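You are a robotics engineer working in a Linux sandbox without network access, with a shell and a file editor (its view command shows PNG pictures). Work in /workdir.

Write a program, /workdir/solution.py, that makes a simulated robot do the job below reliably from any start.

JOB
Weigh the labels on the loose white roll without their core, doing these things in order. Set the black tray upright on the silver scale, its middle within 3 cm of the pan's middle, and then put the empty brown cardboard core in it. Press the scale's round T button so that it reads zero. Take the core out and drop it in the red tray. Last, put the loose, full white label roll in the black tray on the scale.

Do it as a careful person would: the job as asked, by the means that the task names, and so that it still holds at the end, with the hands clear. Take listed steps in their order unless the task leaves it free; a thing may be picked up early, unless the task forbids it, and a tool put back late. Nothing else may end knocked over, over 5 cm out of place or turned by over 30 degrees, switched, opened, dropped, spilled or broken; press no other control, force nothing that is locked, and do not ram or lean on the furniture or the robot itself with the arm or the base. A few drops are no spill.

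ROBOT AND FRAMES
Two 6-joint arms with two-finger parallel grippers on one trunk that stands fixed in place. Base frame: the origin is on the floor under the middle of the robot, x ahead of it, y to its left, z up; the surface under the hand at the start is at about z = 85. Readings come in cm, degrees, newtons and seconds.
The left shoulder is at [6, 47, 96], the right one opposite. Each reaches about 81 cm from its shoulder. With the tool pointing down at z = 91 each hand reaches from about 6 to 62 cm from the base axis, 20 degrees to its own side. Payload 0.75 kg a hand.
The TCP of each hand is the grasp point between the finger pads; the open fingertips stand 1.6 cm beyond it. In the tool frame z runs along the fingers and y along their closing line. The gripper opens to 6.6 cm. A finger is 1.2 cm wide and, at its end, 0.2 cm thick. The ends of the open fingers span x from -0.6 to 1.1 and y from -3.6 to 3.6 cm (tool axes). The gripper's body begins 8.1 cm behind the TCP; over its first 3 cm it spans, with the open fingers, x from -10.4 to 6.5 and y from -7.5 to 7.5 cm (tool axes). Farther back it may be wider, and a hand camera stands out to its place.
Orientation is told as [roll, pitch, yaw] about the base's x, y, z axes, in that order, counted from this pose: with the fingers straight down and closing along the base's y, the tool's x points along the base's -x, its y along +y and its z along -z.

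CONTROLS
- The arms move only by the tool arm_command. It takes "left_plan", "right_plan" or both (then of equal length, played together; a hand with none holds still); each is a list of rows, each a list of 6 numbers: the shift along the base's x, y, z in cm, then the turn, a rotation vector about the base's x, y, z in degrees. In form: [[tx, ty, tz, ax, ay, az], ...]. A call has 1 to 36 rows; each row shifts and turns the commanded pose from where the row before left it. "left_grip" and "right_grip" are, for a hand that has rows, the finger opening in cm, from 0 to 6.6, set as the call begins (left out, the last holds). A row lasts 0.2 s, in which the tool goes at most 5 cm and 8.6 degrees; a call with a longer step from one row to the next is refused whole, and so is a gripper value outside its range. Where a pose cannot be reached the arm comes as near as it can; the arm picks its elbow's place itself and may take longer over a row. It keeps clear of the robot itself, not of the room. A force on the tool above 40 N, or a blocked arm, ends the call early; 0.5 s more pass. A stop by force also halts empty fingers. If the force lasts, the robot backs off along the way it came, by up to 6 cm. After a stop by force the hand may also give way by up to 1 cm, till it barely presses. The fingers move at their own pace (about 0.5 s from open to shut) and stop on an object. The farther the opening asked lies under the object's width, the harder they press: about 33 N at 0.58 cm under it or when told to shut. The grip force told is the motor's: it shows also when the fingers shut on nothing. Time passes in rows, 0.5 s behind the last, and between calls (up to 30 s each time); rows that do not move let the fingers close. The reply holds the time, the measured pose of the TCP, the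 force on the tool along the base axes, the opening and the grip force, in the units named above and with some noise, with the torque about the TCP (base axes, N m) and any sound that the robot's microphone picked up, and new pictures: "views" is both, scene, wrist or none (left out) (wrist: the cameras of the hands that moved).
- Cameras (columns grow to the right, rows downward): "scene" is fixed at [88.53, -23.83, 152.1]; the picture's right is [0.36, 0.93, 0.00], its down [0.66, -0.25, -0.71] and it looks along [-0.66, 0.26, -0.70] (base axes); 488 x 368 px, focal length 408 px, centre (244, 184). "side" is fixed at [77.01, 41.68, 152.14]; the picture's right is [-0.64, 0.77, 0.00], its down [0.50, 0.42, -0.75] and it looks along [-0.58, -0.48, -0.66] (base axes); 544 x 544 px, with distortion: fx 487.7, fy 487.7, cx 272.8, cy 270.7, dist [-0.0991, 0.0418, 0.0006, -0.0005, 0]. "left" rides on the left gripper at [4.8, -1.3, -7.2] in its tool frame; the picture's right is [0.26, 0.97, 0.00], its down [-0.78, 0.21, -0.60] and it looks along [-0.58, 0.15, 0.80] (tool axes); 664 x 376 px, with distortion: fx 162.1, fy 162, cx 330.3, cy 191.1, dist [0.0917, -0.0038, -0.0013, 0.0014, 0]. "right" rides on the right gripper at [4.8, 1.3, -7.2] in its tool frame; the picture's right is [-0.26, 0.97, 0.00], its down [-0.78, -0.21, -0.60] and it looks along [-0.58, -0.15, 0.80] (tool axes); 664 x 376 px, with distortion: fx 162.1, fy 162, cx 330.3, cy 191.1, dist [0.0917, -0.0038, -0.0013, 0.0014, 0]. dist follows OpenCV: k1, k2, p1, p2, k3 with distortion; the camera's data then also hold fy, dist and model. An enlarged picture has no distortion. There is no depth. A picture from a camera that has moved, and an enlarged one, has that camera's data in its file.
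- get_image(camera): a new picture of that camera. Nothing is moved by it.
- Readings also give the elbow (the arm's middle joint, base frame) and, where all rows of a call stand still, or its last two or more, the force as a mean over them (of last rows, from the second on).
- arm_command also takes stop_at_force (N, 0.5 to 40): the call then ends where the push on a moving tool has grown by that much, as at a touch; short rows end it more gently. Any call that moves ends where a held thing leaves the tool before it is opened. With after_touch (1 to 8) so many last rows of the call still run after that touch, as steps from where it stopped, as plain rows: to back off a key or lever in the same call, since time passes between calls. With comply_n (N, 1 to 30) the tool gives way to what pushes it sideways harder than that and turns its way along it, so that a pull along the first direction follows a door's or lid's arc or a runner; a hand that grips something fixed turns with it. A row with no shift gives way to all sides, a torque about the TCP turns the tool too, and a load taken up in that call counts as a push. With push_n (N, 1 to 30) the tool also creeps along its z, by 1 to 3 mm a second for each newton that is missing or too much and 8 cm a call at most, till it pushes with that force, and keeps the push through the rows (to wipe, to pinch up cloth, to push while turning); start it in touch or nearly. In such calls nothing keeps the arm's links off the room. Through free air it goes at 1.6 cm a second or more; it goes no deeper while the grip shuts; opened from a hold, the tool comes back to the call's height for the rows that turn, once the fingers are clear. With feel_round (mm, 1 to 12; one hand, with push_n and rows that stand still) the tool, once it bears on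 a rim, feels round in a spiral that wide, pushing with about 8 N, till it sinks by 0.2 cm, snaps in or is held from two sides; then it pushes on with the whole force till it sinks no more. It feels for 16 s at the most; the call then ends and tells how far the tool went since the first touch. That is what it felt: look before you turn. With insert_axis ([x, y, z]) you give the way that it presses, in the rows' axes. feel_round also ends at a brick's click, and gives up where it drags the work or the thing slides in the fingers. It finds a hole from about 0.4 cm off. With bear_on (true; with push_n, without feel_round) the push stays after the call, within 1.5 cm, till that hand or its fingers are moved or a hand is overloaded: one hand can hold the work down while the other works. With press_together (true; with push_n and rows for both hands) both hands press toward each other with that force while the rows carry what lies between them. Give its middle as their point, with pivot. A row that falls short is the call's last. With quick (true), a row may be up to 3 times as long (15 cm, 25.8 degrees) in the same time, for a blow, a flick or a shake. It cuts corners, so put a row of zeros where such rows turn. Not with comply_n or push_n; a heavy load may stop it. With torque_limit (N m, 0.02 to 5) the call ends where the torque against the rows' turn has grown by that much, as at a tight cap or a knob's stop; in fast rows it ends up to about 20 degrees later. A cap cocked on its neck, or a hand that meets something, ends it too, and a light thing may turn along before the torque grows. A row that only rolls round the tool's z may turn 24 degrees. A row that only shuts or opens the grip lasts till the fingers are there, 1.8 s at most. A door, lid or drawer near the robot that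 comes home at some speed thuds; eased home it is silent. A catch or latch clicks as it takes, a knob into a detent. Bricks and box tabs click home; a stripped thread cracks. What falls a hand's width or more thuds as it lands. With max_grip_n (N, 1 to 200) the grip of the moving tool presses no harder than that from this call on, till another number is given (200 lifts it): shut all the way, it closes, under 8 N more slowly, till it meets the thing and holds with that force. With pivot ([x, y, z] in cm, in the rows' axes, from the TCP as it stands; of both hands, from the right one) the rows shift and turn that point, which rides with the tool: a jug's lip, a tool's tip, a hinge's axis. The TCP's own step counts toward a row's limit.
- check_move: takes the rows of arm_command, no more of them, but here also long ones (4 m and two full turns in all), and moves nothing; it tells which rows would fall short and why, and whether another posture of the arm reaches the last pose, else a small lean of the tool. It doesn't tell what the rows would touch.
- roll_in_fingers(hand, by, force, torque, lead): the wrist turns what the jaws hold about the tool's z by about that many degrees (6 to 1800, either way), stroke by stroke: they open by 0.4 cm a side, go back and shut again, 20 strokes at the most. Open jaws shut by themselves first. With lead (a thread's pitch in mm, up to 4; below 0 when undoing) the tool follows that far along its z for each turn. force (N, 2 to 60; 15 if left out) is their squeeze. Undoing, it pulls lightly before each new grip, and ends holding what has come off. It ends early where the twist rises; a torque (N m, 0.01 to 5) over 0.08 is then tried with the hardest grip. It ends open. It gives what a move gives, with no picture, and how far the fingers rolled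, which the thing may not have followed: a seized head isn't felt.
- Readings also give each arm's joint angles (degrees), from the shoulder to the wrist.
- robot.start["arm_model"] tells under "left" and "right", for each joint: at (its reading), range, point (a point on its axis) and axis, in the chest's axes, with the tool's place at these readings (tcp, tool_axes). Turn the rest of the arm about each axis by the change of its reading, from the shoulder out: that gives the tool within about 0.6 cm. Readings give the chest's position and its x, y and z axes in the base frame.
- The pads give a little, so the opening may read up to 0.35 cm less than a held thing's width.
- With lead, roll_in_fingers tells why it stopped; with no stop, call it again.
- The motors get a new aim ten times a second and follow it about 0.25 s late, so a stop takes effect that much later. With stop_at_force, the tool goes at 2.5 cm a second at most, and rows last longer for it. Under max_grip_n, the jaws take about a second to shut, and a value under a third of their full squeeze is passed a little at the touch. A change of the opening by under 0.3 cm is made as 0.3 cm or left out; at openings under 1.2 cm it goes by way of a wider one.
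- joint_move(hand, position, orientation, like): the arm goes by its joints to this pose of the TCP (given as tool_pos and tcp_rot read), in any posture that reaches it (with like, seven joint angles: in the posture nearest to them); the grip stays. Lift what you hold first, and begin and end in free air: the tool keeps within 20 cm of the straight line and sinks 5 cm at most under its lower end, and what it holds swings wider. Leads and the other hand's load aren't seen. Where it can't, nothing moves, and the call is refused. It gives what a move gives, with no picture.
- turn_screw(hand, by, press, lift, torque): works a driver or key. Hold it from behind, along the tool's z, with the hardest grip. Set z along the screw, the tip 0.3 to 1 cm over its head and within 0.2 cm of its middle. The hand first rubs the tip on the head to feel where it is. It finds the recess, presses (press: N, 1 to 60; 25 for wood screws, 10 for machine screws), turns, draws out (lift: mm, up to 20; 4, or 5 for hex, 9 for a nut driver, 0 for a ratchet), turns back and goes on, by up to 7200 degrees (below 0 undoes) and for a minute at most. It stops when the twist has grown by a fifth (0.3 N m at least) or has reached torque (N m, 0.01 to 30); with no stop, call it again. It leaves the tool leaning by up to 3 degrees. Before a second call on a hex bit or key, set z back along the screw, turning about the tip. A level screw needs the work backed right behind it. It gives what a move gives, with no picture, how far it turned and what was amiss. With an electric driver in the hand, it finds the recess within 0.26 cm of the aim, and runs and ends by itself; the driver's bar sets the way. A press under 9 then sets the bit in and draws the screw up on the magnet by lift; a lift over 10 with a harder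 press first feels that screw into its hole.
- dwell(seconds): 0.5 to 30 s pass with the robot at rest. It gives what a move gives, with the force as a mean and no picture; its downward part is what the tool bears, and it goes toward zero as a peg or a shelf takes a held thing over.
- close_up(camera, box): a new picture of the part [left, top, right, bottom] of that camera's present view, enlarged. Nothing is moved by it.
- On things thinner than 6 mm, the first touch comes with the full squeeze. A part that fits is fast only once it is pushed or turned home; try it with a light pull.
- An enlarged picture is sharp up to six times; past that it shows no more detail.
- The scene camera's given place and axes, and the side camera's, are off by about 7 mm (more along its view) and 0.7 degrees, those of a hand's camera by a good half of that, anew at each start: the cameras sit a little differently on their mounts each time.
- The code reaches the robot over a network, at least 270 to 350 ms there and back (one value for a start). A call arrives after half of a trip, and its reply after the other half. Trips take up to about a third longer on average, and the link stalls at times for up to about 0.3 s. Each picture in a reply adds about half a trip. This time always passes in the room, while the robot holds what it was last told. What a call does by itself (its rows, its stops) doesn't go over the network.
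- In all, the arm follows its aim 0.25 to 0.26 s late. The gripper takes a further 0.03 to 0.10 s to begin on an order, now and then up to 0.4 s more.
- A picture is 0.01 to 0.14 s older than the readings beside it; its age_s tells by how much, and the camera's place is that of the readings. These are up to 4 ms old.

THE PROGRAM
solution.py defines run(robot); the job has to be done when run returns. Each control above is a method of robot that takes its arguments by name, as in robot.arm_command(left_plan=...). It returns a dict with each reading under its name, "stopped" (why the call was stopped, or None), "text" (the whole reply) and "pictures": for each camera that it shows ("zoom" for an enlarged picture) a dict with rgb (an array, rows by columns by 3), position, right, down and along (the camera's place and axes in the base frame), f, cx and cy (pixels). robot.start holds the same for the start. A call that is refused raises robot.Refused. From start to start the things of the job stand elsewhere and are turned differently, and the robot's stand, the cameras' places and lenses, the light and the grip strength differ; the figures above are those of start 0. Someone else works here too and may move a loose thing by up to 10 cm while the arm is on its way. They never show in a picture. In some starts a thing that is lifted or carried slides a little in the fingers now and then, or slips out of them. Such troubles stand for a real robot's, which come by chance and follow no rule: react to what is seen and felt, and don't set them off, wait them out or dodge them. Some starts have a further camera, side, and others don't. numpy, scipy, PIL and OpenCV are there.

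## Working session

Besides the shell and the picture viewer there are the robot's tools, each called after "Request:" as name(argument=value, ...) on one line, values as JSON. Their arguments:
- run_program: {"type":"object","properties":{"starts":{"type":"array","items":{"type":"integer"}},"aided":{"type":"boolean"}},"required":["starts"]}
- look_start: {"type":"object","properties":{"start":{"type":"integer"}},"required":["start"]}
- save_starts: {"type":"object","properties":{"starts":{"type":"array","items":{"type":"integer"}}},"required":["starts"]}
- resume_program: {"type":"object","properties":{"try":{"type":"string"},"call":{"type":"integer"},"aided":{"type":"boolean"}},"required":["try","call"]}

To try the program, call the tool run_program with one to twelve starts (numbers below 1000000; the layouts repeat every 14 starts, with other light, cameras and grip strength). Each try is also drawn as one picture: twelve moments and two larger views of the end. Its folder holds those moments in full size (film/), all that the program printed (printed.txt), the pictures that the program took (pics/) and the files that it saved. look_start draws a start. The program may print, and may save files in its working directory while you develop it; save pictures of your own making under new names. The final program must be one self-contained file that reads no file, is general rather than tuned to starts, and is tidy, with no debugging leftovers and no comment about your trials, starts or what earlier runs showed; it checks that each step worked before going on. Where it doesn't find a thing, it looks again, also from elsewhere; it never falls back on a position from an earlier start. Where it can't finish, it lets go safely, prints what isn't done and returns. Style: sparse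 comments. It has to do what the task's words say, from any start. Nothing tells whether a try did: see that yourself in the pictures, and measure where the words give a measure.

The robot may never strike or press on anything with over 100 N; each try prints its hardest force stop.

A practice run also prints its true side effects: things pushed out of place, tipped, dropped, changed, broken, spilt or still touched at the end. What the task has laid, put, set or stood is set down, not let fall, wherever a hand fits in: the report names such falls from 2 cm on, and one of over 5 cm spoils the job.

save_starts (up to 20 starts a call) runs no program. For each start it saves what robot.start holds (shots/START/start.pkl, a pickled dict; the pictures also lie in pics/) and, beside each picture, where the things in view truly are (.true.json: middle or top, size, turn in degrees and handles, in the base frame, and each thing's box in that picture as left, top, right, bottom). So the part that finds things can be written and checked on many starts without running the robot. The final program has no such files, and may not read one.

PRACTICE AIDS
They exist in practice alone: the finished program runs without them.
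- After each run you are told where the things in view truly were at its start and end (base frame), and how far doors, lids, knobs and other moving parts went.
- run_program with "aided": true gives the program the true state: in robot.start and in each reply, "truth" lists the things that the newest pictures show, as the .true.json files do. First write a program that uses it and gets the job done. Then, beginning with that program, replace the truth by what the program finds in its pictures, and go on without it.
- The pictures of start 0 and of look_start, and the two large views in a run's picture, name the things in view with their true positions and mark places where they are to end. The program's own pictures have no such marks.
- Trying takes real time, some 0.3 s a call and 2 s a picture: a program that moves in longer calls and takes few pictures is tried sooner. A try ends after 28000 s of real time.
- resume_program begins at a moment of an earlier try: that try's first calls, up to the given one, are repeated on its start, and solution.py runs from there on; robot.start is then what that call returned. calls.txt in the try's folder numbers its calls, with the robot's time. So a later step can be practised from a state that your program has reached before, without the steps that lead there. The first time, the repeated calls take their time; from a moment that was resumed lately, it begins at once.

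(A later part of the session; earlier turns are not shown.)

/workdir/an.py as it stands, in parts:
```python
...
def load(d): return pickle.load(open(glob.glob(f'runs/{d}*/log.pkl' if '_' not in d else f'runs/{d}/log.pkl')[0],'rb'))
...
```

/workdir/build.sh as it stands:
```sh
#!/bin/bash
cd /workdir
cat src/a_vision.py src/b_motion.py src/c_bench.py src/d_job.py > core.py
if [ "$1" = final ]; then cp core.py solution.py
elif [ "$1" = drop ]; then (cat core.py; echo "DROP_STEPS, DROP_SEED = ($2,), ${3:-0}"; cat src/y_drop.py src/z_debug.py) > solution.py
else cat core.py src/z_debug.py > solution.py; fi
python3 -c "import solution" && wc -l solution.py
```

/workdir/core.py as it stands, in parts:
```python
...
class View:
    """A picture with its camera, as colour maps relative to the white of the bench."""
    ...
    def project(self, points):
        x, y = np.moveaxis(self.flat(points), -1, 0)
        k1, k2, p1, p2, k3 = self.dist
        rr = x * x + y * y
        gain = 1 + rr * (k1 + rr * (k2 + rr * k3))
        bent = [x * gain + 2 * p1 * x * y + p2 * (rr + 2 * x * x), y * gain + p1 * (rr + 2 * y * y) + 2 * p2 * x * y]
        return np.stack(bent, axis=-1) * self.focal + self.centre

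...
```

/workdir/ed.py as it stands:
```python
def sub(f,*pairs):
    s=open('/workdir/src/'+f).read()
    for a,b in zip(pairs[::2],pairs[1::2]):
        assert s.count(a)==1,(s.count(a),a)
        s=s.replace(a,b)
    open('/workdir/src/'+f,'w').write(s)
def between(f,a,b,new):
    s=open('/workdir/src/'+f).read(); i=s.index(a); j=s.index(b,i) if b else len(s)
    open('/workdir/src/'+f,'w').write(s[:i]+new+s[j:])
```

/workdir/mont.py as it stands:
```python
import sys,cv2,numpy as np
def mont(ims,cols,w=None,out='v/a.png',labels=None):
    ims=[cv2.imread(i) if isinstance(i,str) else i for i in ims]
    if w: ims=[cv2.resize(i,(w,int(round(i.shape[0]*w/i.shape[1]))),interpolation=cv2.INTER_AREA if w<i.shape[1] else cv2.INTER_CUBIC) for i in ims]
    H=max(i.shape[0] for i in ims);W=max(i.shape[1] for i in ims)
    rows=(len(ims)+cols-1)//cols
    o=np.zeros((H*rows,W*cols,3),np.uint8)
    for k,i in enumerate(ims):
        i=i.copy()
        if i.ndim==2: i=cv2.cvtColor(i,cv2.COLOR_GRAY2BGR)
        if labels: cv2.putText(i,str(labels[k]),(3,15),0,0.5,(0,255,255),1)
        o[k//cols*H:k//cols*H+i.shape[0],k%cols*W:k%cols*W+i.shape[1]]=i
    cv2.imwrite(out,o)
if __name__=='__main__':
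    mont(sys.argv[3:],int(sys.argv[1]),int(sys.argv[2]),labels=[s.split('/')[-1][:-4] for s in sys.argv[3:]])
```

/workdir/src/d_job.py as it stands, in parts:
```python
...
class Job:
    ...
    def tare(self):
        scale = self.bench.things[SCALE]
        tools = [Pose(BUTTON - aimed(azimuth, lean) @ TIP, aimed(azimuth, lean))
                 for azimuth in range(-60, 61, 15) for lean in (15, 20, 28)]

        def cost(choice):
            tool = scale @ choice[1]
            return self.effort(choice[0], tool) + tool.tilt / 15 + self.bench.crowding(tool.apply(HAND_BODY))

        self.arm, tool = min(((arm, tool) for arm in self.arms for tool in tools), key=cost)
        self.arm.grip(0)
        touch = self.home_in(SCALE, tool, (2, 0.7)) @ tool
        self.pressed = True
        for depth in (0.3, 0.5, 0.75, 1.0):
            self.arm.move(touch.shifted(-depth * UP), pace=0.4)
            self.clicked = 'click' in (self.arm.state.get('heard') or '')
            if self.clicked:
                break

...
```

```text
truly, at the start (base frame, cm): weighing tray middle [31.1, 21.0, 86.1], turned -115.0 degrees; parts scale pan top [49.8, 0.0, 86.8], turned -90.0 degrees; empty label core middle [43.2, -20.7, 86.3], turned -16.0 degrees; parts scale tare button middle [39.4, -5.5, 86.9], slid to -0.0 (shut 0.0, open 0.2); reject tray middle [29.0, -14.0, 86.1], turned -90.0 degrees; spare label roll middle [23.6, 0.7, 86.3], turned 70.0 degrees; 1000 microfarad 16 volt radial capacitor middle [29.0, -14.0, 86.0], turned 8.0 degrees; 1000 microfarad 16 volt radial capacitor middle [29.0, -16.6, 86.0], turned 16.0 degrees; 1000 microfarad 16 volt radial capacitor middle [29.0, -11.4, 86.0], turned 0.0 degrees; tester cover middle [51.4, -17.8, 92.0], turned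 to -0.0 degrees (shut 0.0, open 100.0); tester start key middle [50.8, -26.5, 90.2], slid to -0.0 (shut 0.0, open 0.2); tester switch middle [50.5, -31.3, 90.8], slid to 0.0 (shut 0.0, open 1.4); parts scale middle [48.0, 0.0, 85.9], turned -90.0 degrees; printer switch middle [53.3, 16.7, 91.3], slid to 0.0 (shut 0.0, open 1.4); tester dial middle [56.8, -27.5, 90.9], turned to 0.0 degrees (shut 0.0, open 120.0); capacitor tester middle [56.0, -24.0, 90.0], turned -90.0 degrees
truly, at the end (base frame, cm): weighing tray middle [49.5, 0.5, 87.9], turned -118.0 degrees; parts scale pan top [49.8, 0.0, 86.8], turned -90.0 degrees; empty label core middle [26.6, -10.2, 86.7], turned -13.0 degrees; parts scale tare button middle [39.4, -5.5, 86.9], slid to -0.0 (shut 0.0, open 0.2); reject tray middle [28.9, -14.0, 86.1], turned -90.0 degrees; spare label roll middle [49.8, 0.4, 88.5], turned 81.0 degrees; 1000 microfarad 16 volt radial capacitor middle [28.9, -16.6, 86.1], turned 16.0 degrees; 1000 microfarad 16 volt radial capacitor middle [28.9, -14.0, 86.1], turned 8.0 degrees; 1000 microfarad 16 volt radial capacitor middle [28.9, -11.4, 86.0], turned 0.0 degrees; tester switch middle [50.5, -31.3, 90.8], slid to 0.0 (shut 0.0, open 1.4); tester start key middle [50.8, -26.5, 90.2], slid to -0.0 (shut 0.0, open 0.2); print key middle [53.1, 23.5, 90.7], slid to -0.0 (shut 0.0, open 0.2); tester cover middle [51.4, -17.8, 92.0], turned to -0.0 degrees (shut 0.0, open 100.0); printer switch middle [53.3, 16.7, 91.3], slid to 0.0 (shut 0.0, open 1.4); tester dial middle [56.8, -27.5, 90.9], turned to 0.0 degrees (shut 0.0, open 120.0); capacitor tester middle [56.0, -24.0, 90.0], turned -90.0 degrees
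truly, parts that move: parts scale tare button slides from 0 (shut) to 2 (open) mm: -0 at the start, -0 to 2 on the way, -0 at the end; tester cover turns from 0 (shut) to 100 (open) degrees: -0 at the start, -0 to -0 on the way, -0 at the end; tester start key slides from 0 (shut) to 2 (open) mm: -0 at the start, -0 to -0 on the way, -0 at the end; tester switch slides from 0 (shut) to 14 (open) mm: 0 at the start, 0 to 0 on the way, 0 at the end; printer switch slides from 0 (shut) to 14 (open) mm: 0 at the start, 0 to 0 on the way, 0 at the end; tester dial turns from 0 (shut) to 120 (open) degrees: 0 at the start, 0 to 0 on the way, 0 at the end; print key slides from 0 (shut) to 2 (open) mm: -0 at the start, -0 to -0 on the way, -0 at the end; printer lid turns from 0 (shut) to 100 (open) degrees: -0 at the start, -0 to -0 on the way, -0 at the end
Next: set the black tray on the scale
Next: put the core in the black tray
Next: zero the scale
Next: drop the core in the red tray
Next: put the label roll in the black tray
Done: the scale shows the weight of the labels without their core.

start 310: the program ran to its end; ended at 261 s after 178 calls; force stops 0; side effects: none; picture: runs/027_start310/film.png
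truly, at the start (base frame, cm): weighing tray middle [36.6, 25.6, 86.1], turned -135.0 degrees; parts scale pan top [49.8, 0.0, 86.8], turned -90.0 degrees; empty label core middle [42.8, -18.1, 86.3], turned -63.0 degrees; parts scale tare button middle [39.4, -5.5, 86.9], slid to -0.0 (shut 0.0, open 0.2); reject tray middle [29.0, -14.0, 86.1], turned -90.0 degrees; spare label roll middle [31.9, 3.2, 86.3], turned -54.0 degrees; 1000 microfarad 16 volt radial capacitor middle [29.0, -16.6, 86.0], turned 16.0 degrees; 1000 microfarad 16 volt radial capacitor middle [29.0, -14.0, 86.0], turned 8.0 degrees; 1000 microfarad 16 volt radial capacitor middle [29.0, -11.4, 86.0], turned 0.0 degrees; tester cover middle [51.4, -17.8, 92.0], turned to -0.0 degrees (shut 0.0, open 100.0); tester start key middle [50.8, -26.5, 90.2], slid to -0.0 (shut 0.0, open 0.2); tester switch middle [50.5, -31.3, 90.8], slid to 0.0 (shut 0.0, open 1.4); parts scale middle [48.0, 0.0, 85.9], turned -90.0 degrees; printer switch middle [53.3, 16.7, 91.3], slid to 0.0 (shut 0.0, open 1.4); tester dial middle [56.8, -27.5, 90.9], turned to 0.0 degrees (shut 0.0, open 120.0); capacitor tester middle [56.0, -24.0, 90.0], turned -90.0 degrees
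truly, at the end (base frame, cm): weighing tray middle [49.4, 0.1, 87.9], turned -151.0 degrees; parts scale pan top [49.8, 0.0, 86.8], turned -90.0 degrees; empty label core middle [26.8, -10.3, 87.2], turned -63.0 degrees; parts scale tare button middle [39.4, -5.5, 86.9], slid to -0.0 (shut 0.0, open 0.2); reject tray middle [29.0, -14.0, 86.1], turned -90.0 degrees; spare label roll middle [49.8, 0.0, 88.5], turned -58.0 degrees; 1000 microfarad 16 volt radial capacitor middle [29.0, -16.6, 86.0], turned 16.0 degrees; 1000 microfarad 16 volt radial capacitor middle [29.0, -14.0, 86.0], turned 8.0 degrees; 1000 microfarad 16 volt radial capacitor middle [29.0, -11.4, 86.0], turned 0.0 degrees; tester switch middle [50.5, -31.3, 90.8], slid to 0.0 (shut 0.0, open 1.4); tester start key middle [50.8, -26.5, 90.2], slid to -0.0 (shut 0.0, open 0.2); print key middle [53.1, 23.5, 90.7], slid to -0.0 (shut 0.0, open 0.2); tester cover middle [51.4, -17.8, 92.0], turned to -0.0 degrees (shut 0.0, open 100.0); tester dial middle [56.8, -27.5, 90.9], turned to 0.0 degrees (shut 0.0, open 120.0); printer switch middle [53.3, 16.7, 91.3], slid to 0.0 (shut 0.0, open 1.4); capacitor tester middle [56.0, -24.0, 90.0], turned -90.0 degrees
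truly, parts that move: parts scale tare button slides from 0 (shut) to 2 (open) mm: -0 at the start, -0 to 2 on the way, -0 at the end; tester cover turns from 0 (shut) to 100 (open) degrees: -0 at the start, -0 to -0 on the way, -0 at the end; tester start key slides from 0 (shut) to 2 (open) mm: -0 at the start, -0 to -0 on the way, -0 at the end; tester switch slides from 0 (shut) to 14 (open) mm: 0 at the start, 0 to 0 on the way, 0 at the end; printer switch slides from 0 (shut) to 14 (open) mm: 0 at the start, 0 to 0 on the way, 0 at the end; tester dial turns from 0 (shut) to 120 (open) degrees: 0 at the start, 0 to 0 on the way, 0 at the end; print key slides from 0 (shut) to 2 (open) mm: -0 at the start, -0 to -0 on the way, -0 at the end; printer lid turns from 0 (shut) to 100 (open) degrees: -0 at the start, -0 to -0 on the way, -0 at the end
Next: set the black tray on the scale
Next: put the core in the black tray
Next: zero the scale
Next: drop the core in the red tray
Next: put the label roll in the black tray
Done: the scale shows the weight of the labels without their core.

start 311: the program ran to its end; ended at 244 s after 168 calls; force stops 0; side effects: none; picture: runs/027_start311/film.png
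truly, at the start (base frame, cm): weighing tray middle [36.9, 29.4, 86.1], turned 36.0 degrees; parts scale pan top [49.8, 0.0, 86.8], turned -90.0 degrees; empty label core middle [40.7, -23.8, 86.3], turned 131.0 degrees; parts scale tare button middle [39.4, -5.5, 86.9], slid to -0.0 (shut 0.0, open 0.2); reject tray middle [29.0, -14.0, 86.1], turned -90.0 degrees; spare label roll middle [25.8, 4.0, 86.3], turned 100.0 degrees; tester cover middle [51.4, -17.8, 92.0], turned to -0.0 degrees (shut 0.0, open 100.0); 1000 microfarad 16 volt radial capacitor middle [29.0, -16.6, 86.0], turned 16.0 degrees; 1000 microfarad 16 volt radial capacitor middle [29.0, -14.0, 86.0], turned 8.0 degrees; tester start key middle [50.8, -26.5, 90.2], slid to -0.0 (shut 0.0, open 0.2); 1000 microfarad 16 volt radial capacitor middle [29.0, -11.4, 86.0], turned 0.0 degrees; tester switch middle [50.5, -31.3, 90.8], slid to 0.0 (shut 0.0, open 1.4); tester dial middle [56.8, -27.5, 90.9], turned to 0.0 degrees (shut 0.0, open 120.0); capacitor tester middle [56.0, -24.0, 90.0], turned -90.0 degrees; parts scale middle [48.0, 0.0, 85.9], turned -90.0 degrees; printer switch middle [53.3, 16.7, 91.3], slid to 0.0 (shut 0.0, open 1.4)
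truly, at the end (base frame, cm): weighing tray middle [49.3, 0.5, 87.9], turned 31.0 degrees; parts scale pan top [49.8, 0.0, 86.8], turned -90.0 degrees; empty label core middle [26.6, -10.2, 86.7], turned 123.0 degrees; parts scale tare button middle [39.4, -5.5, 86.9], slid to -0.0 (shut 0.0, open 0.2); reject tray middle [28.9, -13.8, 86.1], turned -90.0 degrees; spare label roll middle [49.3, 0.5, 88.5], turned 110.0 degrees; 1000 microfarad 16 volt radial capacitor middle [28.9, -16.3, 86.1], turned 16.0 degrees; 1000 microfarad 16 volt radial capacitor middle [28.9, -13.7, 86.1], turned 8.0 degrees; 1000 microfarad 16 volt radial capacitor middle [29.0, -12.1, 86.1], turned 1.0 degrees; tester switch middle [50.5, -31.3, 90.8], slid to 0.0 (shut 0.0, open 1.4); tester start key middle [50.8, -26.5, 90.2], slid to -0.0 (shut 0.0, open 0.2); print key middle [53.1, 23.5, 90.7], slid to -0.0 (shut 0.0, open 0.2); tester cover middle [51.4, -17.8, 92.0], turned to -0.0 degrees (shut 0.0, open 100.0); printer switch middle [53.3, 16.7, 91.3], slid to 0.0 (shut 0.0, open 1.4); tester dial middle [56.8, -27.5, 90.9], turned to 0.0 degrees (shut 0.0, open 120.0); capacitor tester middle [56.0, -24.0, 90.0], turned -90.0 degrees
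truly, parts that move: parts scale tare button slides from 0 (shut) to 2 (open) mm: -0 at the start, -0 to 1.4 on the way, -0 at the end; tester cover turns from 0 (shut) to 100 (open) degrees: -0 at the start, -0 to -0 on the way, -0 at the end; tester start key slides from 0 (shut) to 2 (open) mm: -0 at the start, -0 to -0 on the way, -0 at the end; tester switch slides from 0 (shut) to 14 (open) mm: 0 at the start, 0 to 0 on the way, 0 at the end; tester dial turns from 0 (shut) to 120 (open) degrees: 0 at the start, 0 to 0 on the way, 0 at the end; printer switch slides from 0 (shut) to 14 (open) mm: 0 at the start, 0 to 0 on the way, 0 at the end; print key slides from 0 (shut) to 2 (open) mm: -0 at the start, -0 to -0 on the way, -0 at the end; printer lid turns from 0 (shut) to 100 (open) degrees: -0 at the start, -0 to -0 on the way, -0 at the end
Next: set the black tray on the scale
Next: put the core in the black tray
Trouble: the core is not where it was expected
Next: put the core in the black tray
Next: zero the scale
Next: drop the core in the red tray
Next: put the label roll in the black tray
Done: the scale shows the weight of the labels without their core.

start 312: the program ran to its end; ended at 225 s after 151 calls; force stops 0; side effects: none; picture: runs/027_start312/film.png
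truly, at the start (base frame, cm): weighing tray middle [33.5, 20.1, 86.1], turned -69.0 degrees; parts scale pan top [49.8, 0.0, 86.8], turned -90.0 degrees; empty label core middle [29.0, -5.2, 86.3], turned -39.0 degrees; parts scale tare button middle [39.4, -5.5, 86.9], slid to -0.0 (shut 0.0, open 0.2); reject tray middle [29.0, -14.0, 86.1], turned -90.0 degrees; spare label roll middle [32.2, 9.3, 86.3], turned 7.0 degrees; 1000 microfarad 16 volt radial capacitor middle [29.0, -14.0, 86.0], turned 8.0 degrees; 1000 microfarad 16 volt radial capacitor middle [29.0, -11.4, 86.0], turned 0.0 degrees; 1000 microfarad 16 volt radial capacitor middle [29.0, -16.6, 86.0], turned 16.0 degrees; tester cover middle [51.4, -17.8, 92.0], turned to -0.0 degrees (shut 0.0, open 100.0); printer switch middle [53.3, 16.7, 91.3], slid to 0.0 (shut 0.0, open 1.4); tester start key middle [50.8, -26.5, 90.2], slid to -0.0 (shut 0.0, open 0.2); print key middle [53.1, 23.5, 90.7], slid to -0.0 (shut 0.0, open 0.2); parts scale middle [48.0, 0.0, 85.9], turned -90.0 degrees; tester switch middle [50.5, -31.3, 90.8], slid to 0.0 (shut 0.0, open 1.4); label printer middle [56.1, 20.0, 87.7], turned -90.0 degrees
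truly, at the end (base frame, cm): weighing tray middle [49.4, 0.4, 87.9], turned -100.0 degrees; parts scale pan top [49.8, 0.0, 86.8], turned -90.0 degrees; empty label core middle [31.1, -17.7, 87.2], turned 7.0 degrees; parts scale tare button middle [39.4, -5.5, 86.9], slid to -0.0 (shut 0.0, open 0.2); reject tray middle [29.0, -14.0, 86.1], turned -90.0 degrees; spare label roll middle [49.5, 0.6, 88.5], turned 13.0 degrees; 1000 microfarad 16 volt radial capacitor middle [29.0, -16.6, 86.0], turned 16.0 degrees; 1000 microfarad 16 volt radial capacitor middle [29.0, -14.0, 86.0], turned 8.0 degrees; 1000 microfarad 16 volt radial capacitor middle [29.0, -11.4, 86.0], turned 0.0 degrees; tester switch middle [50.5, -31.3, 90.8], slid to 0.0 (shut 0.0, open 1.4); tester start key middle [50.8, -26.5, 90.2], slid to -0.0 (shut 0.0, open 0.2); print key middle [53.1, 23.5, 90.7], slid to -0.0 (shut 0.0, open 0.2); tester cover middle [51.4, -17.8, 92.0], turned to -0.0 degrees (shut 0.0, open 100.0); printer switch middle [53.3, 16.7, 91.3], slid to 0.0 (shut 0.0, open 1.4); tester dial middle [56.8, -27.5, 90.9], turned to 0.0 degrees (shut 0.0, open 120.0); capacitor tester middle [56.0, -24.0, 90.0], turned -90.0 degrees
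truly, parts that move: parts scale tare button slides from 0 (shut) to 2 (open) mm: -0 at the start, -0 to 2 on the way, -0 at the end; tester cover turns from 0 (shut) to 100 (open) degrees: -0 at the start, -0 to -0 on the way, -0 at the end; printer switch slides from 0 (shut) to 14 (open) mm: 0 at the start, 0 to 0 on the way, 0 at the end; tester start key slides from 0 (shut) to 2 (open) mm: -0 at the start, -0 to -0 on the way, -0 at the end; print key slides from 0 (shut) to 2 (open) mm: -0 at the start, -0 to -0 on the way, -0 at the end; tester switch slides from 0 (shut) to 14 (open) mm: 0 at the start, 0 to 0 on the way, 0 at the end; printer lid turns from 0 (shut) to 100 (open) degrees: -0 at the start, -0 to -0 on the way, -0 at the end; tester dial turns from 0 (shut) to 120 (open) degrees: 0 at the start, 0 to 0 on the way, 0 at the end
Next: set the black tray on the scale
Next: put the core in the black tray
Next: zero the scale
Next: drop the core in the red tray
Next: put the label roll in the black tray
Done: the scale shows the weight of the labels without their core.

start 313: the program ran to its end; ended at 220 s after 148 calls; force stops 0; side effects: none; picture: runs/027_start313/film.png
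truly, at the start (base frame, cm): weighing tray middle [34.4, 19.8, 86.1], turned -136.0 degrees; parts scale pan top [49.8, 0.0, 86.8], turned -90.0 degrees; empty label core middle [31.4, -25.5, 86.3], turned -26.0 degrees; parts scale tare button middle [39.4, -5.5, 86.9], slid to -0.0 (shut 0.0, open 0.2); reject tray middle [29.0, -14.0, 86.1], turned -90.0 degrees; spare label roll middle [23.3, 2.0, 86.3], turned 105.0 degrees; tester cover middle [51.4, -17.8, 92.0], turned to -0.0 degrees (shut 0.0, open 100.0); 1000 microfarad 16 volt radial capacitor middle [29.0, -16.6, 86.0], turned 16.0 degrees; tester start key middle [50.8, -26.5, 90.2], slid to -0.0 (shut 0.0, open 0.2); 1000 microfarad 16 volt radial capacitor middle [29.0, -14.0, 86.0], turned 8.0 degrees; tester switch middle [50.5, -31.3, 90.8], slid to 0.0 (shut 0.0, open 1.4); 1000 microfarad 16 volt radial capacitor middle [29.0, -11.4, 86.0], turned 0.0 degrees; tester dial middle [56.8, -27.5, 90.9], turned to 0.0 degrees (shut 0.0, open 120.0); capacitor tester middle [56.0, -24.0, 90.0], turned -90.0 degrees; parts scale middle [48.0, 0.0, 85.9], turned -90.0 degrees; printer switch middle [53.3, 16.7, 91.3], slid to 0.0 (shut 0.0, open 1.4)
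truly, at the end (base frame, cm): weighing tray middle [49.5, 0.2, 87.9], turned -119.0 degrees; parts scale pan top [49.8, 0.0, 86.8], turned -90.0 degrees; empty label core middle [26.8, -10.3, 87.2], turned -20.0 degrees; parts scale tare button middle [39.4, -5.5, 86.9], slid to -0.0 (shut 0.0, open 0.2); reject tray middle [29.0, -14.0, 86.1], turned -90.0 degrees; spare label roll middle [49.1, -0.1, 88.5], turned 125.0 degrees; 1000 microfarad 16 volt radial capacitor middle [29.0, -16.6, 86.0], turned 16.0 degrees; 1000 microfarad 16 volt radial capacitor middle [29.0, -14.0, 86.0], turned 8.0 degrees; 1000 microfarad 16 volt radial capacitor middle [29.0, -11.5, 86.0], turned 1.0 degrees; tester switch middle [50.5, -31.3, 90.8], slid to 0.0 (shut 0.0, open 1.4); tester start key middle [50.8, -26.5, 90.2], slid to -0.0 (shut 0.0, open 0.2); print key middle [53.1, 23.5, 90.7], slid to -0.0 (shut 0.0, open 0.2); tester cover middle [51.4, -17.8, 92.0], turned to -0.0 degrees (shut 0.0, open 100.0); tester dial middle [56.8, -27.5, 90.9], turned to 0.0 degrees (shut 0.0, open 120.0); printer switch middle [53.3, 16.7, 91.3], slid to 0.0 (shut 0.0, open 1.4); capacitor tester middle [56.0, -24.0, 90.0], turned -90.0 degrees
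truly, parts that move: parts scale tare button slides from 0 (shut) to 2 (open) mm: -0 at the start, -0 to 2 on the way, -0 at the end; tester cover turns from 0 (shut) to 100 (open) degrees: -0 at the start, -0 to -0 on the way, -0 at the end; tester start key slides from 0 (shut) to 2 (open) mm: -0 at the start, -0 to -0 on the way, -0 at the end; tester switch slides from 0 (shut) to 14 (open) mm: 0 at the start, 0 to 0 on the way, 0 at the end; tester dial turns from 0 (shut) to 120 (open) degrees: 0 at the start, 0 to 0 on the way, 0 at the end; printer switch slides from 0 (shut) to 14 (open) mm: 0 at the start, 0 to 0 on the way, 0 at the end; print key slides from 0 (shut) to 2 (open) mm: -0 at the start, -0 to -0 on the way, -0 at the end; printer lid turns from 0 (shut) to 100 (open) degrees: -0 at the start, -0 to -0 on the way, -0 at the end
Next: set the black tray on the scale
Next: put the core in the black tray
Next: zero the scale
Next: drop the core in the red tray
Next: put the label roll in the black tray
Done: the scale shows the weight of the labels without their core.

start 314: the program ran to its end; ended at 244 s after 154 calls; force stops 0; side effects: none; picture: runs/027_start314/film.png
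truly, at the start (base frame, cm): weighing tray middle [40.2, 25.4, 86.1], turned -34.0 degrees; parts scale pan top [54.8, -5.0, 86.8], turned -90.0 degrees; empty label core middle [41.6, -30.4, 86.3], turned -34.0 degrees; parts scale tare button middle [44.4, -10.5, 86.9], slid to -0.0 (shut 0.0, open 0.2); reject tray middle [34.0, -19.0, 86.1], turned -90.0 degrees; spare label roll middle [34.3, 5.6, 86.3], turned -70.0 degrees; 1000 microfarad 16 volt radial capacitor middle [34.0, -16.4, 86.0], turned 0.0 degrees; 1000 microfarad 16 volt radial capacitor middle [34.0, -19.0, 86.0], turned 8.0 degrees; 1000 microfarad 16 volt radial capacitor middle [34.0, -21.6, 86.0], turned 16.0 degrees; printer switch middle [58.3, 11.7, 91.3], slid to 0.0 (shut 0.0, open 1.4); parts scale middle [53.0, -5.0, 85.9], turned -90.0 degrees; print key middle [58.1, 18.5, 90.7], slid to -0.0 (shut 0.0, open 0.2); tester cover middle [56.4, -22.8, 92.0], turned to -0.0 degrees (shut 0.0, open 100.0); label printer middle [61.1, 15.0, 87.7], turned -90.0 degrees; printer lid middle [65.3, 15.0, 90.8], turned to -0.0 degrees (shut 0.0, open 100.0); tester start key middle [55.8, -31.5, 90.2], slid to -0.0 (shut 0.0, open 0.2)
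truly, at the end (base frame, cm): weighing tray middle [55.5, -5.3, 87.9], turned -111.0 degrees; parts scale pan top [54.8, -5.0, 86.8], turned -90.0 degrees; empty label core middle [32.0, -15.5, 87.2], turned 21.0 degrees; parts scale tare button middle [44.4, -10.5, 86.9], slid to -0.0 (shut 0.0, open 0.2); reject tray middle [34.0, -19.0, 86.1], turned -90.0 degrees; spare label roll middle [55.4, -5.4, 88.5], turned -106.0 degrees; 1000 microfarad 16 volt radial capacitor middle [34.0, -21.6, 86.0], turned 16.0 degrees; 1000 microfarad 16 volt radial capacitor middle [34.0, -19.0, 86.0], turned 8.0 degrees; 1000 microfarad 16 volt radial capacitor middle [33.9, -16.4, 86.0], turned 0.0 degrees; tester switch middle [55.5, -36.3, 90.8], slid to 0.0 (shut 0.0, open 1.4); tester start key middle [55.8, -31.5, 90.2], slid to -0.0 (shut 0.0, open 0.2); tester cover middle [56.4, -22.8, 92.0], turned to -0.0 degrees (shut 0.0, open 100.0); print key middle [58.1, 18.5, 90.7], slid to -0.0 (shut 0.0, open 0.2); tester dial middle [61.8, -32.5, 90.9], turned to 0.0 degrees (shut 0.0, open 120.0); capacitor tester middle [61.0, -29.0, 90.0], turned -90.0 degrees; lot card middle [57.0, 52.0, 85.0], turned -90.0 degrees
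truly, parts that move: parts scale tare button slides from 0 (shut) to 2 (open) mm: -0 at the start, -0 to 2 on the way, -0 at the end; printer switch slides from 0 (shut) to 14 (open) mm: 0 at the start, 0 to 0 on the way, 0 at the end; print key slides from 0 (shut) to 2 (open) mm: -0 at the start, -0 to -0 on the way, -0 at the end; tester cover turns from 0 (shut) to 100 (open) degrees: -0 at the start, -0 to -0 on the way, -0 at the end; printer lid turns from 0 (shut) to 100 (open) degrees: -0 at the start, -0 to -0 on the way, -0 at the end; tester start key slides from 0 (shut) to 2 (open) mm: -0 at the start, -0 to -0 on the way, -0 at the end; tester switch slides from 0 (shut) to 14 (open) mm: 0 at the start, 0 to 0 on the way, 0 at the end; tester dial turns from 0 (shut) to 120 (open) degrees: 0 at the start, 0 to 0 on the way, 0 at the end
Next: set the black tray on the scale
Next: put the core in the black tray
Next: zero the scale
Next: drop the core in the red tray
Next: put the label roll in the black tray
Trouble: the label roll is not where it was expected
Next: put the label roll in the black tray
Done: the scale shows the weight of the labels without their core.
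```

```bash
cd /workdir; ls shots/0/pics | head -12; cat > t32.py <<'E'
import sys,glob,json,re
from core import *
from mont import mont
ims=[];lab=[]
for d in sorted(glob.glob(f'runs/{sys.argv[1]}_*')):
    n=int(d.split('start')[1])
    T={}
    for tf in glob.glob(f'shots/{n%14}/**/*.true.json',recursive=True):
        t=json.load(open(tf)); t=t if isinstance(t,list) else next(v for v in t.values() if isinstance(v,list))
        T.update({x['name']:x for x in t})
    f=sorted(glob.glob(d+'/pics/*_scene.png'))[-1]; j=json.load(open(f[:-3]+'json'))
    pic={k:(np.array(v) if isinstance(v,list) else v) for k,v in j.items()}
    im=cv2.imread(f); pic['rgb']=im[...,::-1].copy()
    c=View(pic).project(np.array(T['parts scale']['centre'])+[-8.,-6,0]).astype(int)
    crop=cv2.copyMakeBorder(im,100,100,100,100,0)[c[1]+100-62:c[1]+100+62,c[0]+100-95:c[0]+100+95]
    ims.append(cv2.resize(crop,(570,372),interpolation=cv2.INTER_LANCZOS4)); lab.append(d[14:])
mont(ims,3,570,out='v/a.png',labels=lab)
E
python3 t32.py 027
```

```text
000_left.json
000_left.png
000_left.true.json
000_right.json
000_right.png
000_right.true.json
000_scene.json
000_scene.png
000_scene.true.json
000_side.json
000_side.png
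000_side.true.json
```

View /workdir/v/a.png

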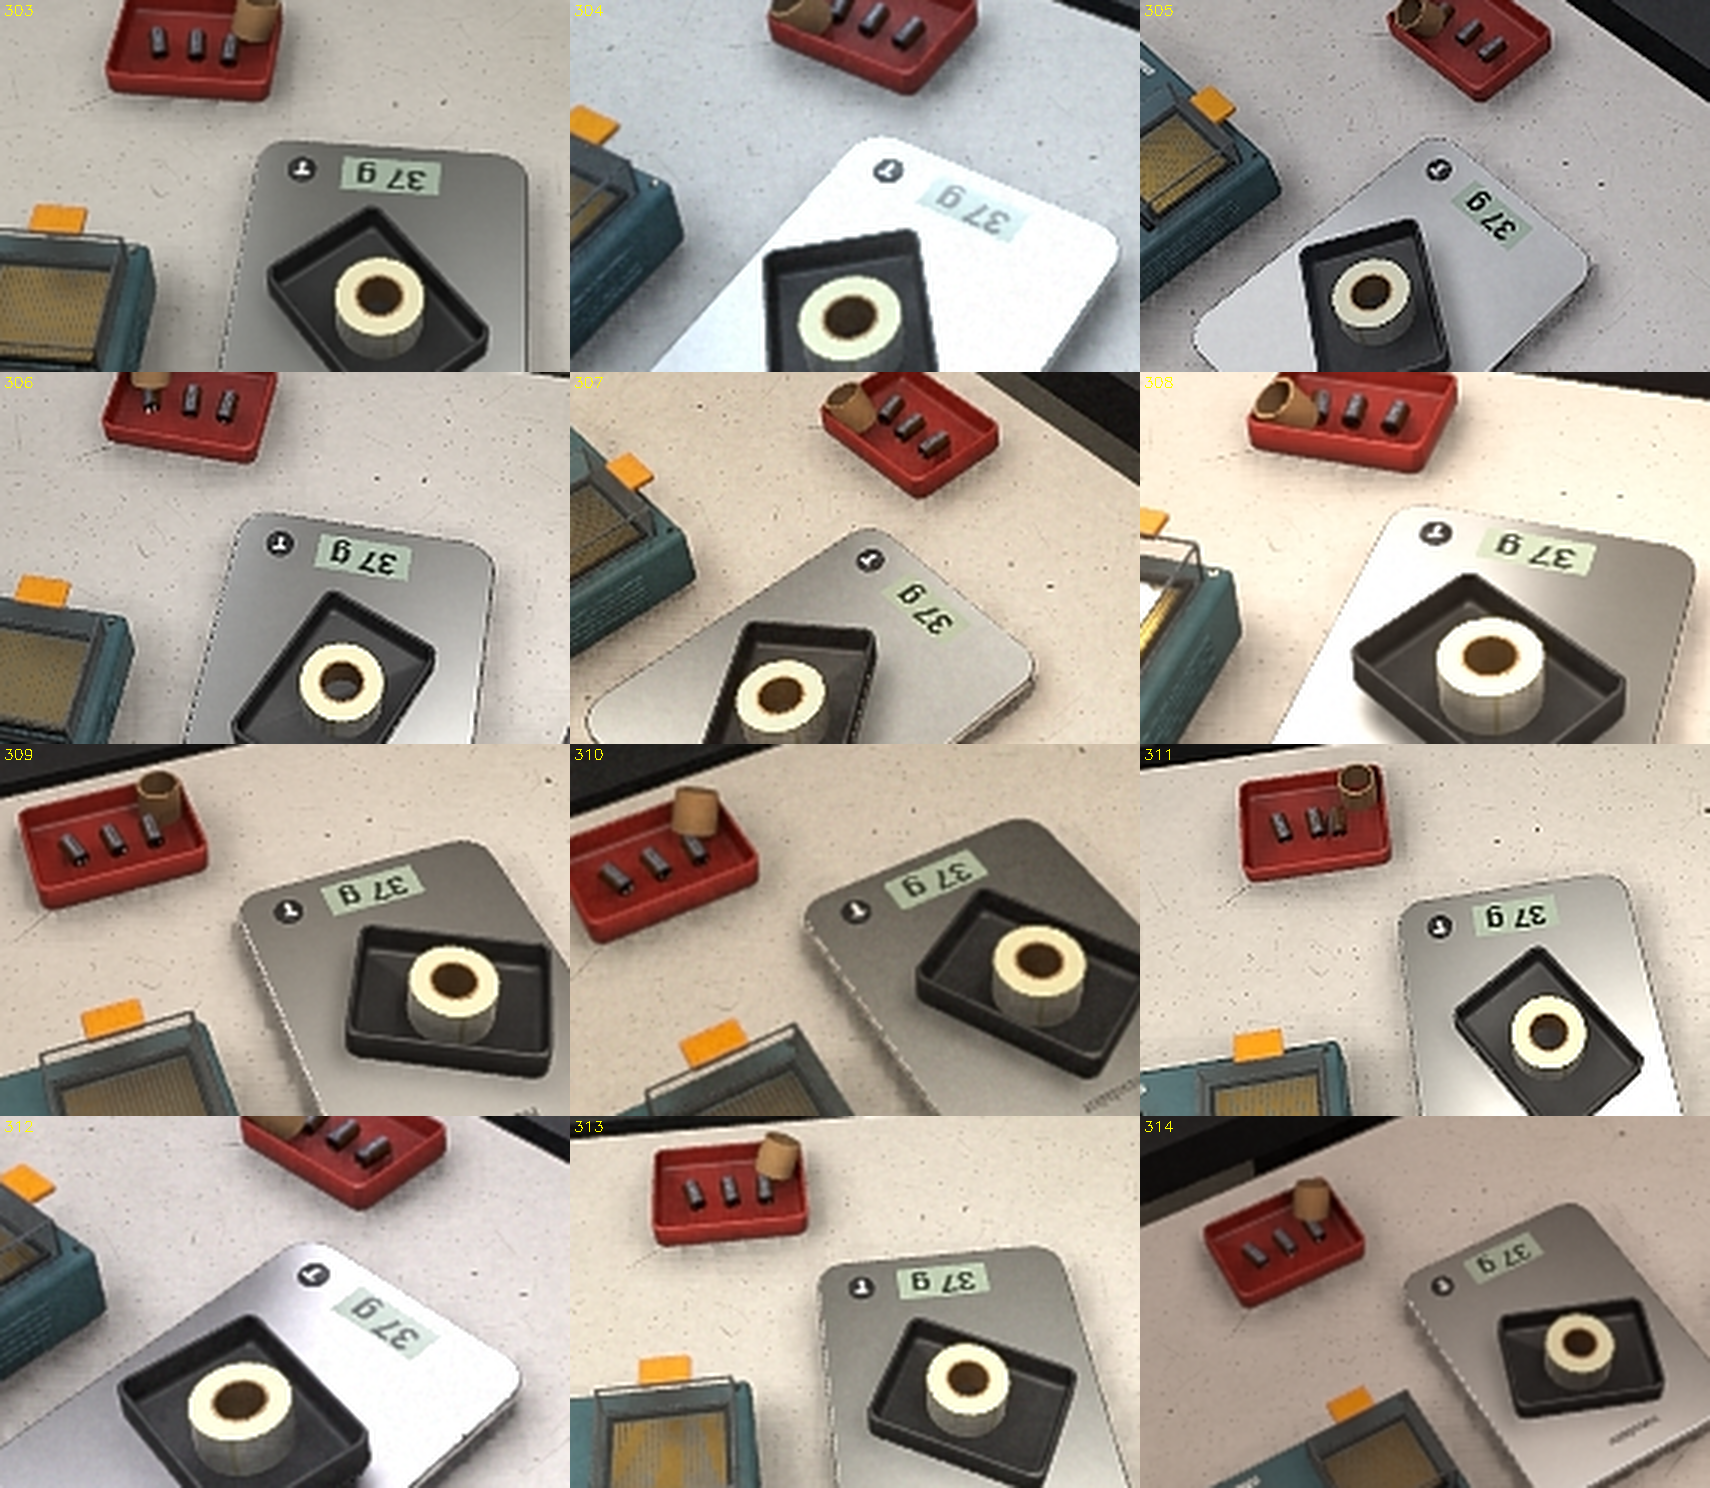

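```bash
cd /workdir; python3 - <<'E'
from ed import *
sub('d_job.py',"for depth in (0.3, 0.5, 0.75, 1.0):","for depth in (0.55, 0.7, 0.85, 1.0):")
E
./build.sh final; cp solution.py final_v4.py
```

```text
999 solution.py
```

Request:
run_program(starts=[315,316,404,405,50008,50009,50011,50013,50014,50017,50018,50019])

```text
start 315: the program ran to its end; ended at 227 s after 161 calls; force stops 0; side effects: none; picture: runs/028_start315/film.png
truly, at the start (base frame, cm): weighing tray middle [29.8, 22.4, 86.1], turned 11.0 degrees; parts scale pan top [49.8, 0.0, 86.8], turned -90.0 degrees; empty label core middle [42.0, -28.1, 86.3], turned 106.0 degrees; parts scale tare button middle [39.4, -5.5, 86.9], slid to -0.0 (shut 0.0, open 0.2); reject tray middle [29.0, -14.0, 86.1], turned -90.0 degrees; spare label roll middle [23.1, 12.5, 86.3], turned -176.0 degrees; 1000 microfarad 16 volt radial capacitor middle [29.0, -16.6, 86.0], turned 16.0 degrees; 1000 microfarad 16 volt radial capacitor middle [29.0, -14.0, 86.0], turned 8.0 degrees; 1000 microfarad 16 volt radial capacitor middle [29.0, -11.4, 86.0], turned 0.0 degrees; tester cover middle [51.4, -17.8, 92.0], turned to -0.0 degrees (shut 0.0, open 100.0); printer switch middle [53.3, 16.7, 91.3], slid to 0.0 (shut 0.0, open 1.4); print key middle [53.1, 23.5, 90.7], slid to -0.0 (shut 0.0, open 0.2); tester start key middle [50.8, -26.5, 90.2], slid to -0.0 (shut 0.0, open 0.2); tester switch middle [50.5, -31.3, 90.8], slid to 0.0 (shut 0.0, open 1.4); parts scale middle [48.0, 0.0, 85.9], turned -90.0 degrees; label printer middle [56.1, 20.0, 87.7], turned -90.0 degrees
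truly, at the end (base frame, cm): weighing tray middle [49.6, 0.5, 87.9], turned 30.0 degrees; parts scale pan top [49.8, 0.0, 86.8], turned -90.0 degrees; empty label core middle [27.2, -16.3, 87.2], turned 115.0 degrees; parts scale tare button middle [39.4, -5.5, 86.9], slid to -0.0 (shut 0.0, open 0.2); reject tray middle [29.0, -14.0, 86.1], turned -90.0 degrees; spare label roll middle [49.5, 0.4, 88.5], turned 178.0 degrees; 1000 microfarad 16 volt radial capacitor middle [29.0, -17.1, 86.0], turned 14.0 degrees; 1000 microfarad 16 volt radial capacitor middle [29.0, -14.0, 86.1], turned 8.0 degrees; 1000 microfarad 16 volt radial capacitor middle [29.0, -11.4, 86.1], turned 0.0 degrees; tester switch middle [50.5, -31.3, 90.8], slid to 0.0 (shut 0.0, open 1.4); tester start key middle [50.8, -26.5, 90.2], slid to -0.0 (shut 0.0, open 0.2); print key middle [53.1, 23.5, 90.7], slid to -0.0 (shut 0.0, open 0.2); tester cover middle [51.4, -17.8, 92.0], turned to -0.0 degrees (shut 0.0, open 100.0); printer switch middle [53.3, 16.7, 91.3], slid to 0.0 (shut 0.0, open 1.4); tester dial middle [56.8, -27.5, 90.9], turned to 0.0 degrees (shut 0.0, open 120.0); capacitor tester middle [56.0, -24.0, 90.0], turned -90.0 degrees
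truly, parts that move: parts scale tare button slides from 0 (shut) to 2 (open) mm: -0 at the start, -0 to 2 on the way, -0 at the end; tester cover turns from 0 (shut) to 100 (open) degrees: -0 at the start, -0 to -0 on the way, -0 at the end; printer switch slides from 0 (shut) to 14 (open) mm: 0 at the start, 0 to 0 on the way, 0 at the end; print key slides from 0 (shut) to 2 (open) mm: -0 at the start, -0 to -0 on the way, -0 at the end; tester start key slides from 0 (shut) to 2 (open) mm: -0 at the start, -0 to -0 on the way, -0 at the end; tester switch slides from 0 (shut) to 14 (open) mm: 0 at the start, 0 to 0 on the way, 0 at the end; printer lid turns from 0 (shut) to 100 (open) degrees: -0 at the start, -0 to -0 on the way, -0 at the end; tester dial turns from 0 (shut) to 120 (open) degrees: 0 at the start, 0 to 0 on the way, 0 at the end
Next: set the black tray on the scale
Next: put the core in the black tray
Next: zero the scale
Next: drop the core in the red tray
Next: put the label roll in the black tray
Done: the scale shows the weight of the labels without their core.

start 316: the program ran to its end; ended at 254 s after 177 calls; force stops 0; side effects: none; picture: runs/028_start316/film.png
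truly, at the start (base frame, cm): weighing tray middle [37.4, 28.6, 86.1], turned 37.0 degrees; parts scale pan top [49.8, 0.0, 86.8], turned -90.0 degrees; empty label core middle [39.0, -27.8, 86.3], turned -168.0 degrees; parts scale tare button middle [39.4, -5.5, 86.9], slid to -0.0 (shut 0.0, open 0.2); reject tray middle [29.0, -14.0, 86.1], turned -90.0 degrees; spare label roll middle [24.4, 10.8, 86.3], turned -149.0 degrees; 1000 microfarad 16 volt radial capacitor middle [29.0, -16.6, 86.0], turned 16.0 degrees; 1000 microfarad 16 volt radial capacitor middle [29.0, -14.0, 86.0], turned 8.0 degrees; 1000 microfarad 16 volt radial capacitor middle [29.0, -11.4, 86.0], turned 0.0 degrees; tester cover middle [51.4, -17.8, 92.0], turned to -0.0 degrees (shut 0.0, open 100.0); printer switch middle [53.3, 16.7, 91.3], slid to 0.0 (shut 0.0, open 1.4); tester start key middle [50.8, -26.5, 90.2], slid to -0.0 (shut 0.0, open 0.2); print key middle [53.1, 23.5, 90.7], slid to -0.0 (shut 0.0, open 0.2); tester switch middle [50.5, -31.3, 90.8], slid to 0.0 (shut 0.0, open 1.4); parts scale middle [48.0, 0.0, 85.9], turned -90.0 degrees; tester dial middle [56.8, -27.5, 90.9], turned to 0.0 degrees (shut 0.0, open 120.0)
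truly, at the end (base frame, cm): weighing tray middle [49.3, -0.6, 87.9], turned 30.0 degrees; parts scale pan top [49.8, 0.0, 86.8], turned -90.0 degrees; empty label core middle [31.0, -17.5, 87.2], turned -165.0 degrees; parts scale tare button middle [39.4, -5.5, 86.9], slid to -0.0 (shut 0.0, open 0.2); reject tray middle [29.0, -14.0, 86.1], turned -90.0 degrees; spare label roll middle [50.0, -1.0, 88.5], turned -155.0 degrees; 1000 microfarad 16 volt radial capacitor middle [29.2, -17.0, 86.0], turned 16.0 degrees; 1000 microfarad 16 volt radial capacitor middle [29.0, -14.0, 86.0], turned 8.0 degrees; 1000 microfarad 16 volt radial capacitor middle [29.0, -11.4, 86.0], turned 0.0 degrees; tester switch middle [50.5, -31.3, 90.8], slid to 0.0 (shut 0.0, open 1.4); tester start key middle [50.8, -26.5, 90.2], slid to -0.0 (shut 0.0, open 0.2); tester cover middle [51.4, -17.8, 92.0], turned to -0.0 degrees (shut 0.0, open 100.0); print key middle [53.1, 23.5, 90.7], slid to -0.0 (shut 0.0, open 0.2); tester dial middle [56.8, -27.5, 90.9], turned to 0.0 degrees (shut 0.0, open 120.0); printer switch middle [53.3, 16.7, 91.3], slid to 0.0 (shut 0.0, open 1.4); capacitor tester middle [56.0, -24.0, 90.0], turned -90.0 degrees
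truly, parts that move: parts scale tare button slides from 0 (shut) to 2 (open) mm: -0 at the start, -0 to 2 on the way, -0 at the end; tester cover turns from 0 (shut) to 100 (open) degrees: -0 at the start, -0 to -0 on the way, -0 at the end; printer switch slides from 0 (shut) to 14 (open) mm: 0 at the start, 0 to 0 on the way, 0 at the end; tester start key slides from 0 (shut) to 2 (open) mm: -0 at the start, -0 to -0 on the way, -0 at the end; print key slides from 0 (shut) to 2 (open) mm: -0 at the start, -0 to -0 on the way, -0 at the end; tester switch slides from 0 (shut) to 14 (open) mm: 0 at the start, 0 to 0 on the way, 0 at the end; tester dial turns from 0 (shut) to 120 (open) degrees: 0 at the start, 0 to 0 on the way, 0 at the end; printer lid turns from 0 (shut) to 100 (open) degrees: -0 at the start, -0 to -0 on the way, -0 at the end
Next: set the black tray on the scale
Next: put the core in the black tray
Next: zero the scale
Next: drop the core in the red tray
Next: put the label roll in the black tray
Done: the scale shows the weight of the labels without their core.

start 404: the program ran to its end; ended at 225 s after 152 calls; force stops 0; side effects: none; picture: runs/028_start404/film.png
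truly, at the start (base frame, cm): weighing tray middle [33.8, 12.6, 86.1], turned 136.0 degrees; parts scale pan top [54.8, 5.0, 86.8], turned -90.0 degrees; empty label core middle [45.6, -22.6, 86.3], turned 33.0 degrees; parts scale tare button middle [44.4, -0.5, 86.9], slid to -0.0 (shut 0.0, open 0.2); reject tray middle [34.0, -9.0, 86.1], turned -90.0 degrees; spare label roll middle [32.1, 28.3, 86.3], turned -10.0 degrees; 1000 microfarad 16 volt radial capacitor middle [34.0, -9.0, 86.0], turned 8.0 degrees; 1000 microfarad 16 volt radial capacitor middle [34.0, -11.6, 86.0], turned 16.0 degrees; 1000 microfarad 16 volt radial capacitor middle [34.0, -6.4, 86.0], turned 0.0 degrees; tester cover middle [56.4, -12.8, 92.0], turned to -0.0 degrees (shut 0.0, open 100.0); tester start key middle [55.8, -21.5, 90.2], slid to -0.0 (shut 0.0, open 0.2); parts scale middle [53.0, 5.0, 85.9], turned -90.0 degrees; tester switch middle [55.5, -26.3, 90.8], slid to 0.0 (shut 0.0, open 1.4); printer switch middle [58.3, 21.7, 91.3], slid to 0.0 (shut 0.0, open 1.4); tester dial middle [61.8, -22.5, 90.9], turned to 0.0 degrees (shut 0.0, open 120.0); capacitor tester middle [61.0, -19.0, 90.0], turned -90.0 degrees
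truly, at the end (base frame, cm): weighing tray middle [55.1, 4.7, 87.9], turned 149.0 degrees; parts scale pan top [54.8, 5.0, 86.8], turned -90.0 degrees; empty label core middle [32.4, -5.4, 87.2], turned 33.0 degrees; parts scale tare button middle [44.4, -0.5, 86.9], slid to -0.0 (shut 0.0, open 0.2); reject tray middle [34.0, -9.0, 86.1], turned -90.0 degrees; spare label roll middle [55.5, 4.6, 88.5], turned -26.0 degrees; 1000 microfarad 16 volt radial capacitor middle [34.0, -11.6, 86.0], turned 16.0 degrees; 1000 microfarad 16 volt radial capacitor middle [34.0, -9.0, 86.0], turned 8.0 degrees; 1000 microfarad 16 volt radial capacitor middle [33.5, -5.9, 86.0], turned 0.0 degrees; tester switch middle [55.5, -26.3, 90.8], slid to 0.0 (shut 0.0, open 1.4); tester start key middle [55.8, -21.5, 90.2], slid to -0.0 (shut 0.0, open 0.2); print key middle [58.1, 28.5, 90.7], slid to -0.0 (shut 0.0, open 0.2); printer switch middle [58.3, 21.7, 91.3], slid to 0.0 (shut 0.0, open 1.4); tester cover middle [56.4, -12.8, 92.0], turned to -0.0 degrees (shut 0.0, open 100.0); tester dial middle [61.8, -22.5, 90.9], turned to 0.0 degrees (shut 0.0, open 120.0); label printer middle [61.1, 25.0, 87.7], turned -90.0 degrees
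truly, parts that move: parts scale tare button slides from 0 (shut) to 2 (open) mm: -0 at the start, -0 to 2 on the way, -0 at the end; tester cover turns from 0 (shut) to 100 (open) degrees: -0 at the start, -0 to -0 on the way, -0 at the end; tester start key slides from 0 (shut) to 2 (open) mm: -0 at the start, -0 to -0 on the way, -0 at the end; tester switch slides from 0 (shut) to 14 (open) mm: 0 at the start, 0 to 0 on the way, 0 at the end; printer switch slides from 0 (shut) to 14 (open) mm: 0 at the start, 0 to 0 on the way, 0 at the end; tester dial turns from 0 (shut) to 120 (open) degrees: 0 at the start, 0 to 0 on the way, 0 at the end; print key slides from 0 (shut) to 2 (open) mm: -0 at the start, -0 to -0 on the way, -0 at the end; printer lid turns from 0 (shut) to 100 (open) degrees: -0 at the start, -0 to -0 on the way, -0 at the end
Next: set the black tray on the scale
Next: put the core in the black tray
Next: zero the scale
Next: drop the core in the red tray
Next: put the label roll in the black tray
Done: the scale shows the weight of the labels without their core.

start 405: the program ran to its end; ended at 320 s after 222 calls; force stops 1, the hardest at 40 N; side effects: none; picture: runs/028_start405/film.png
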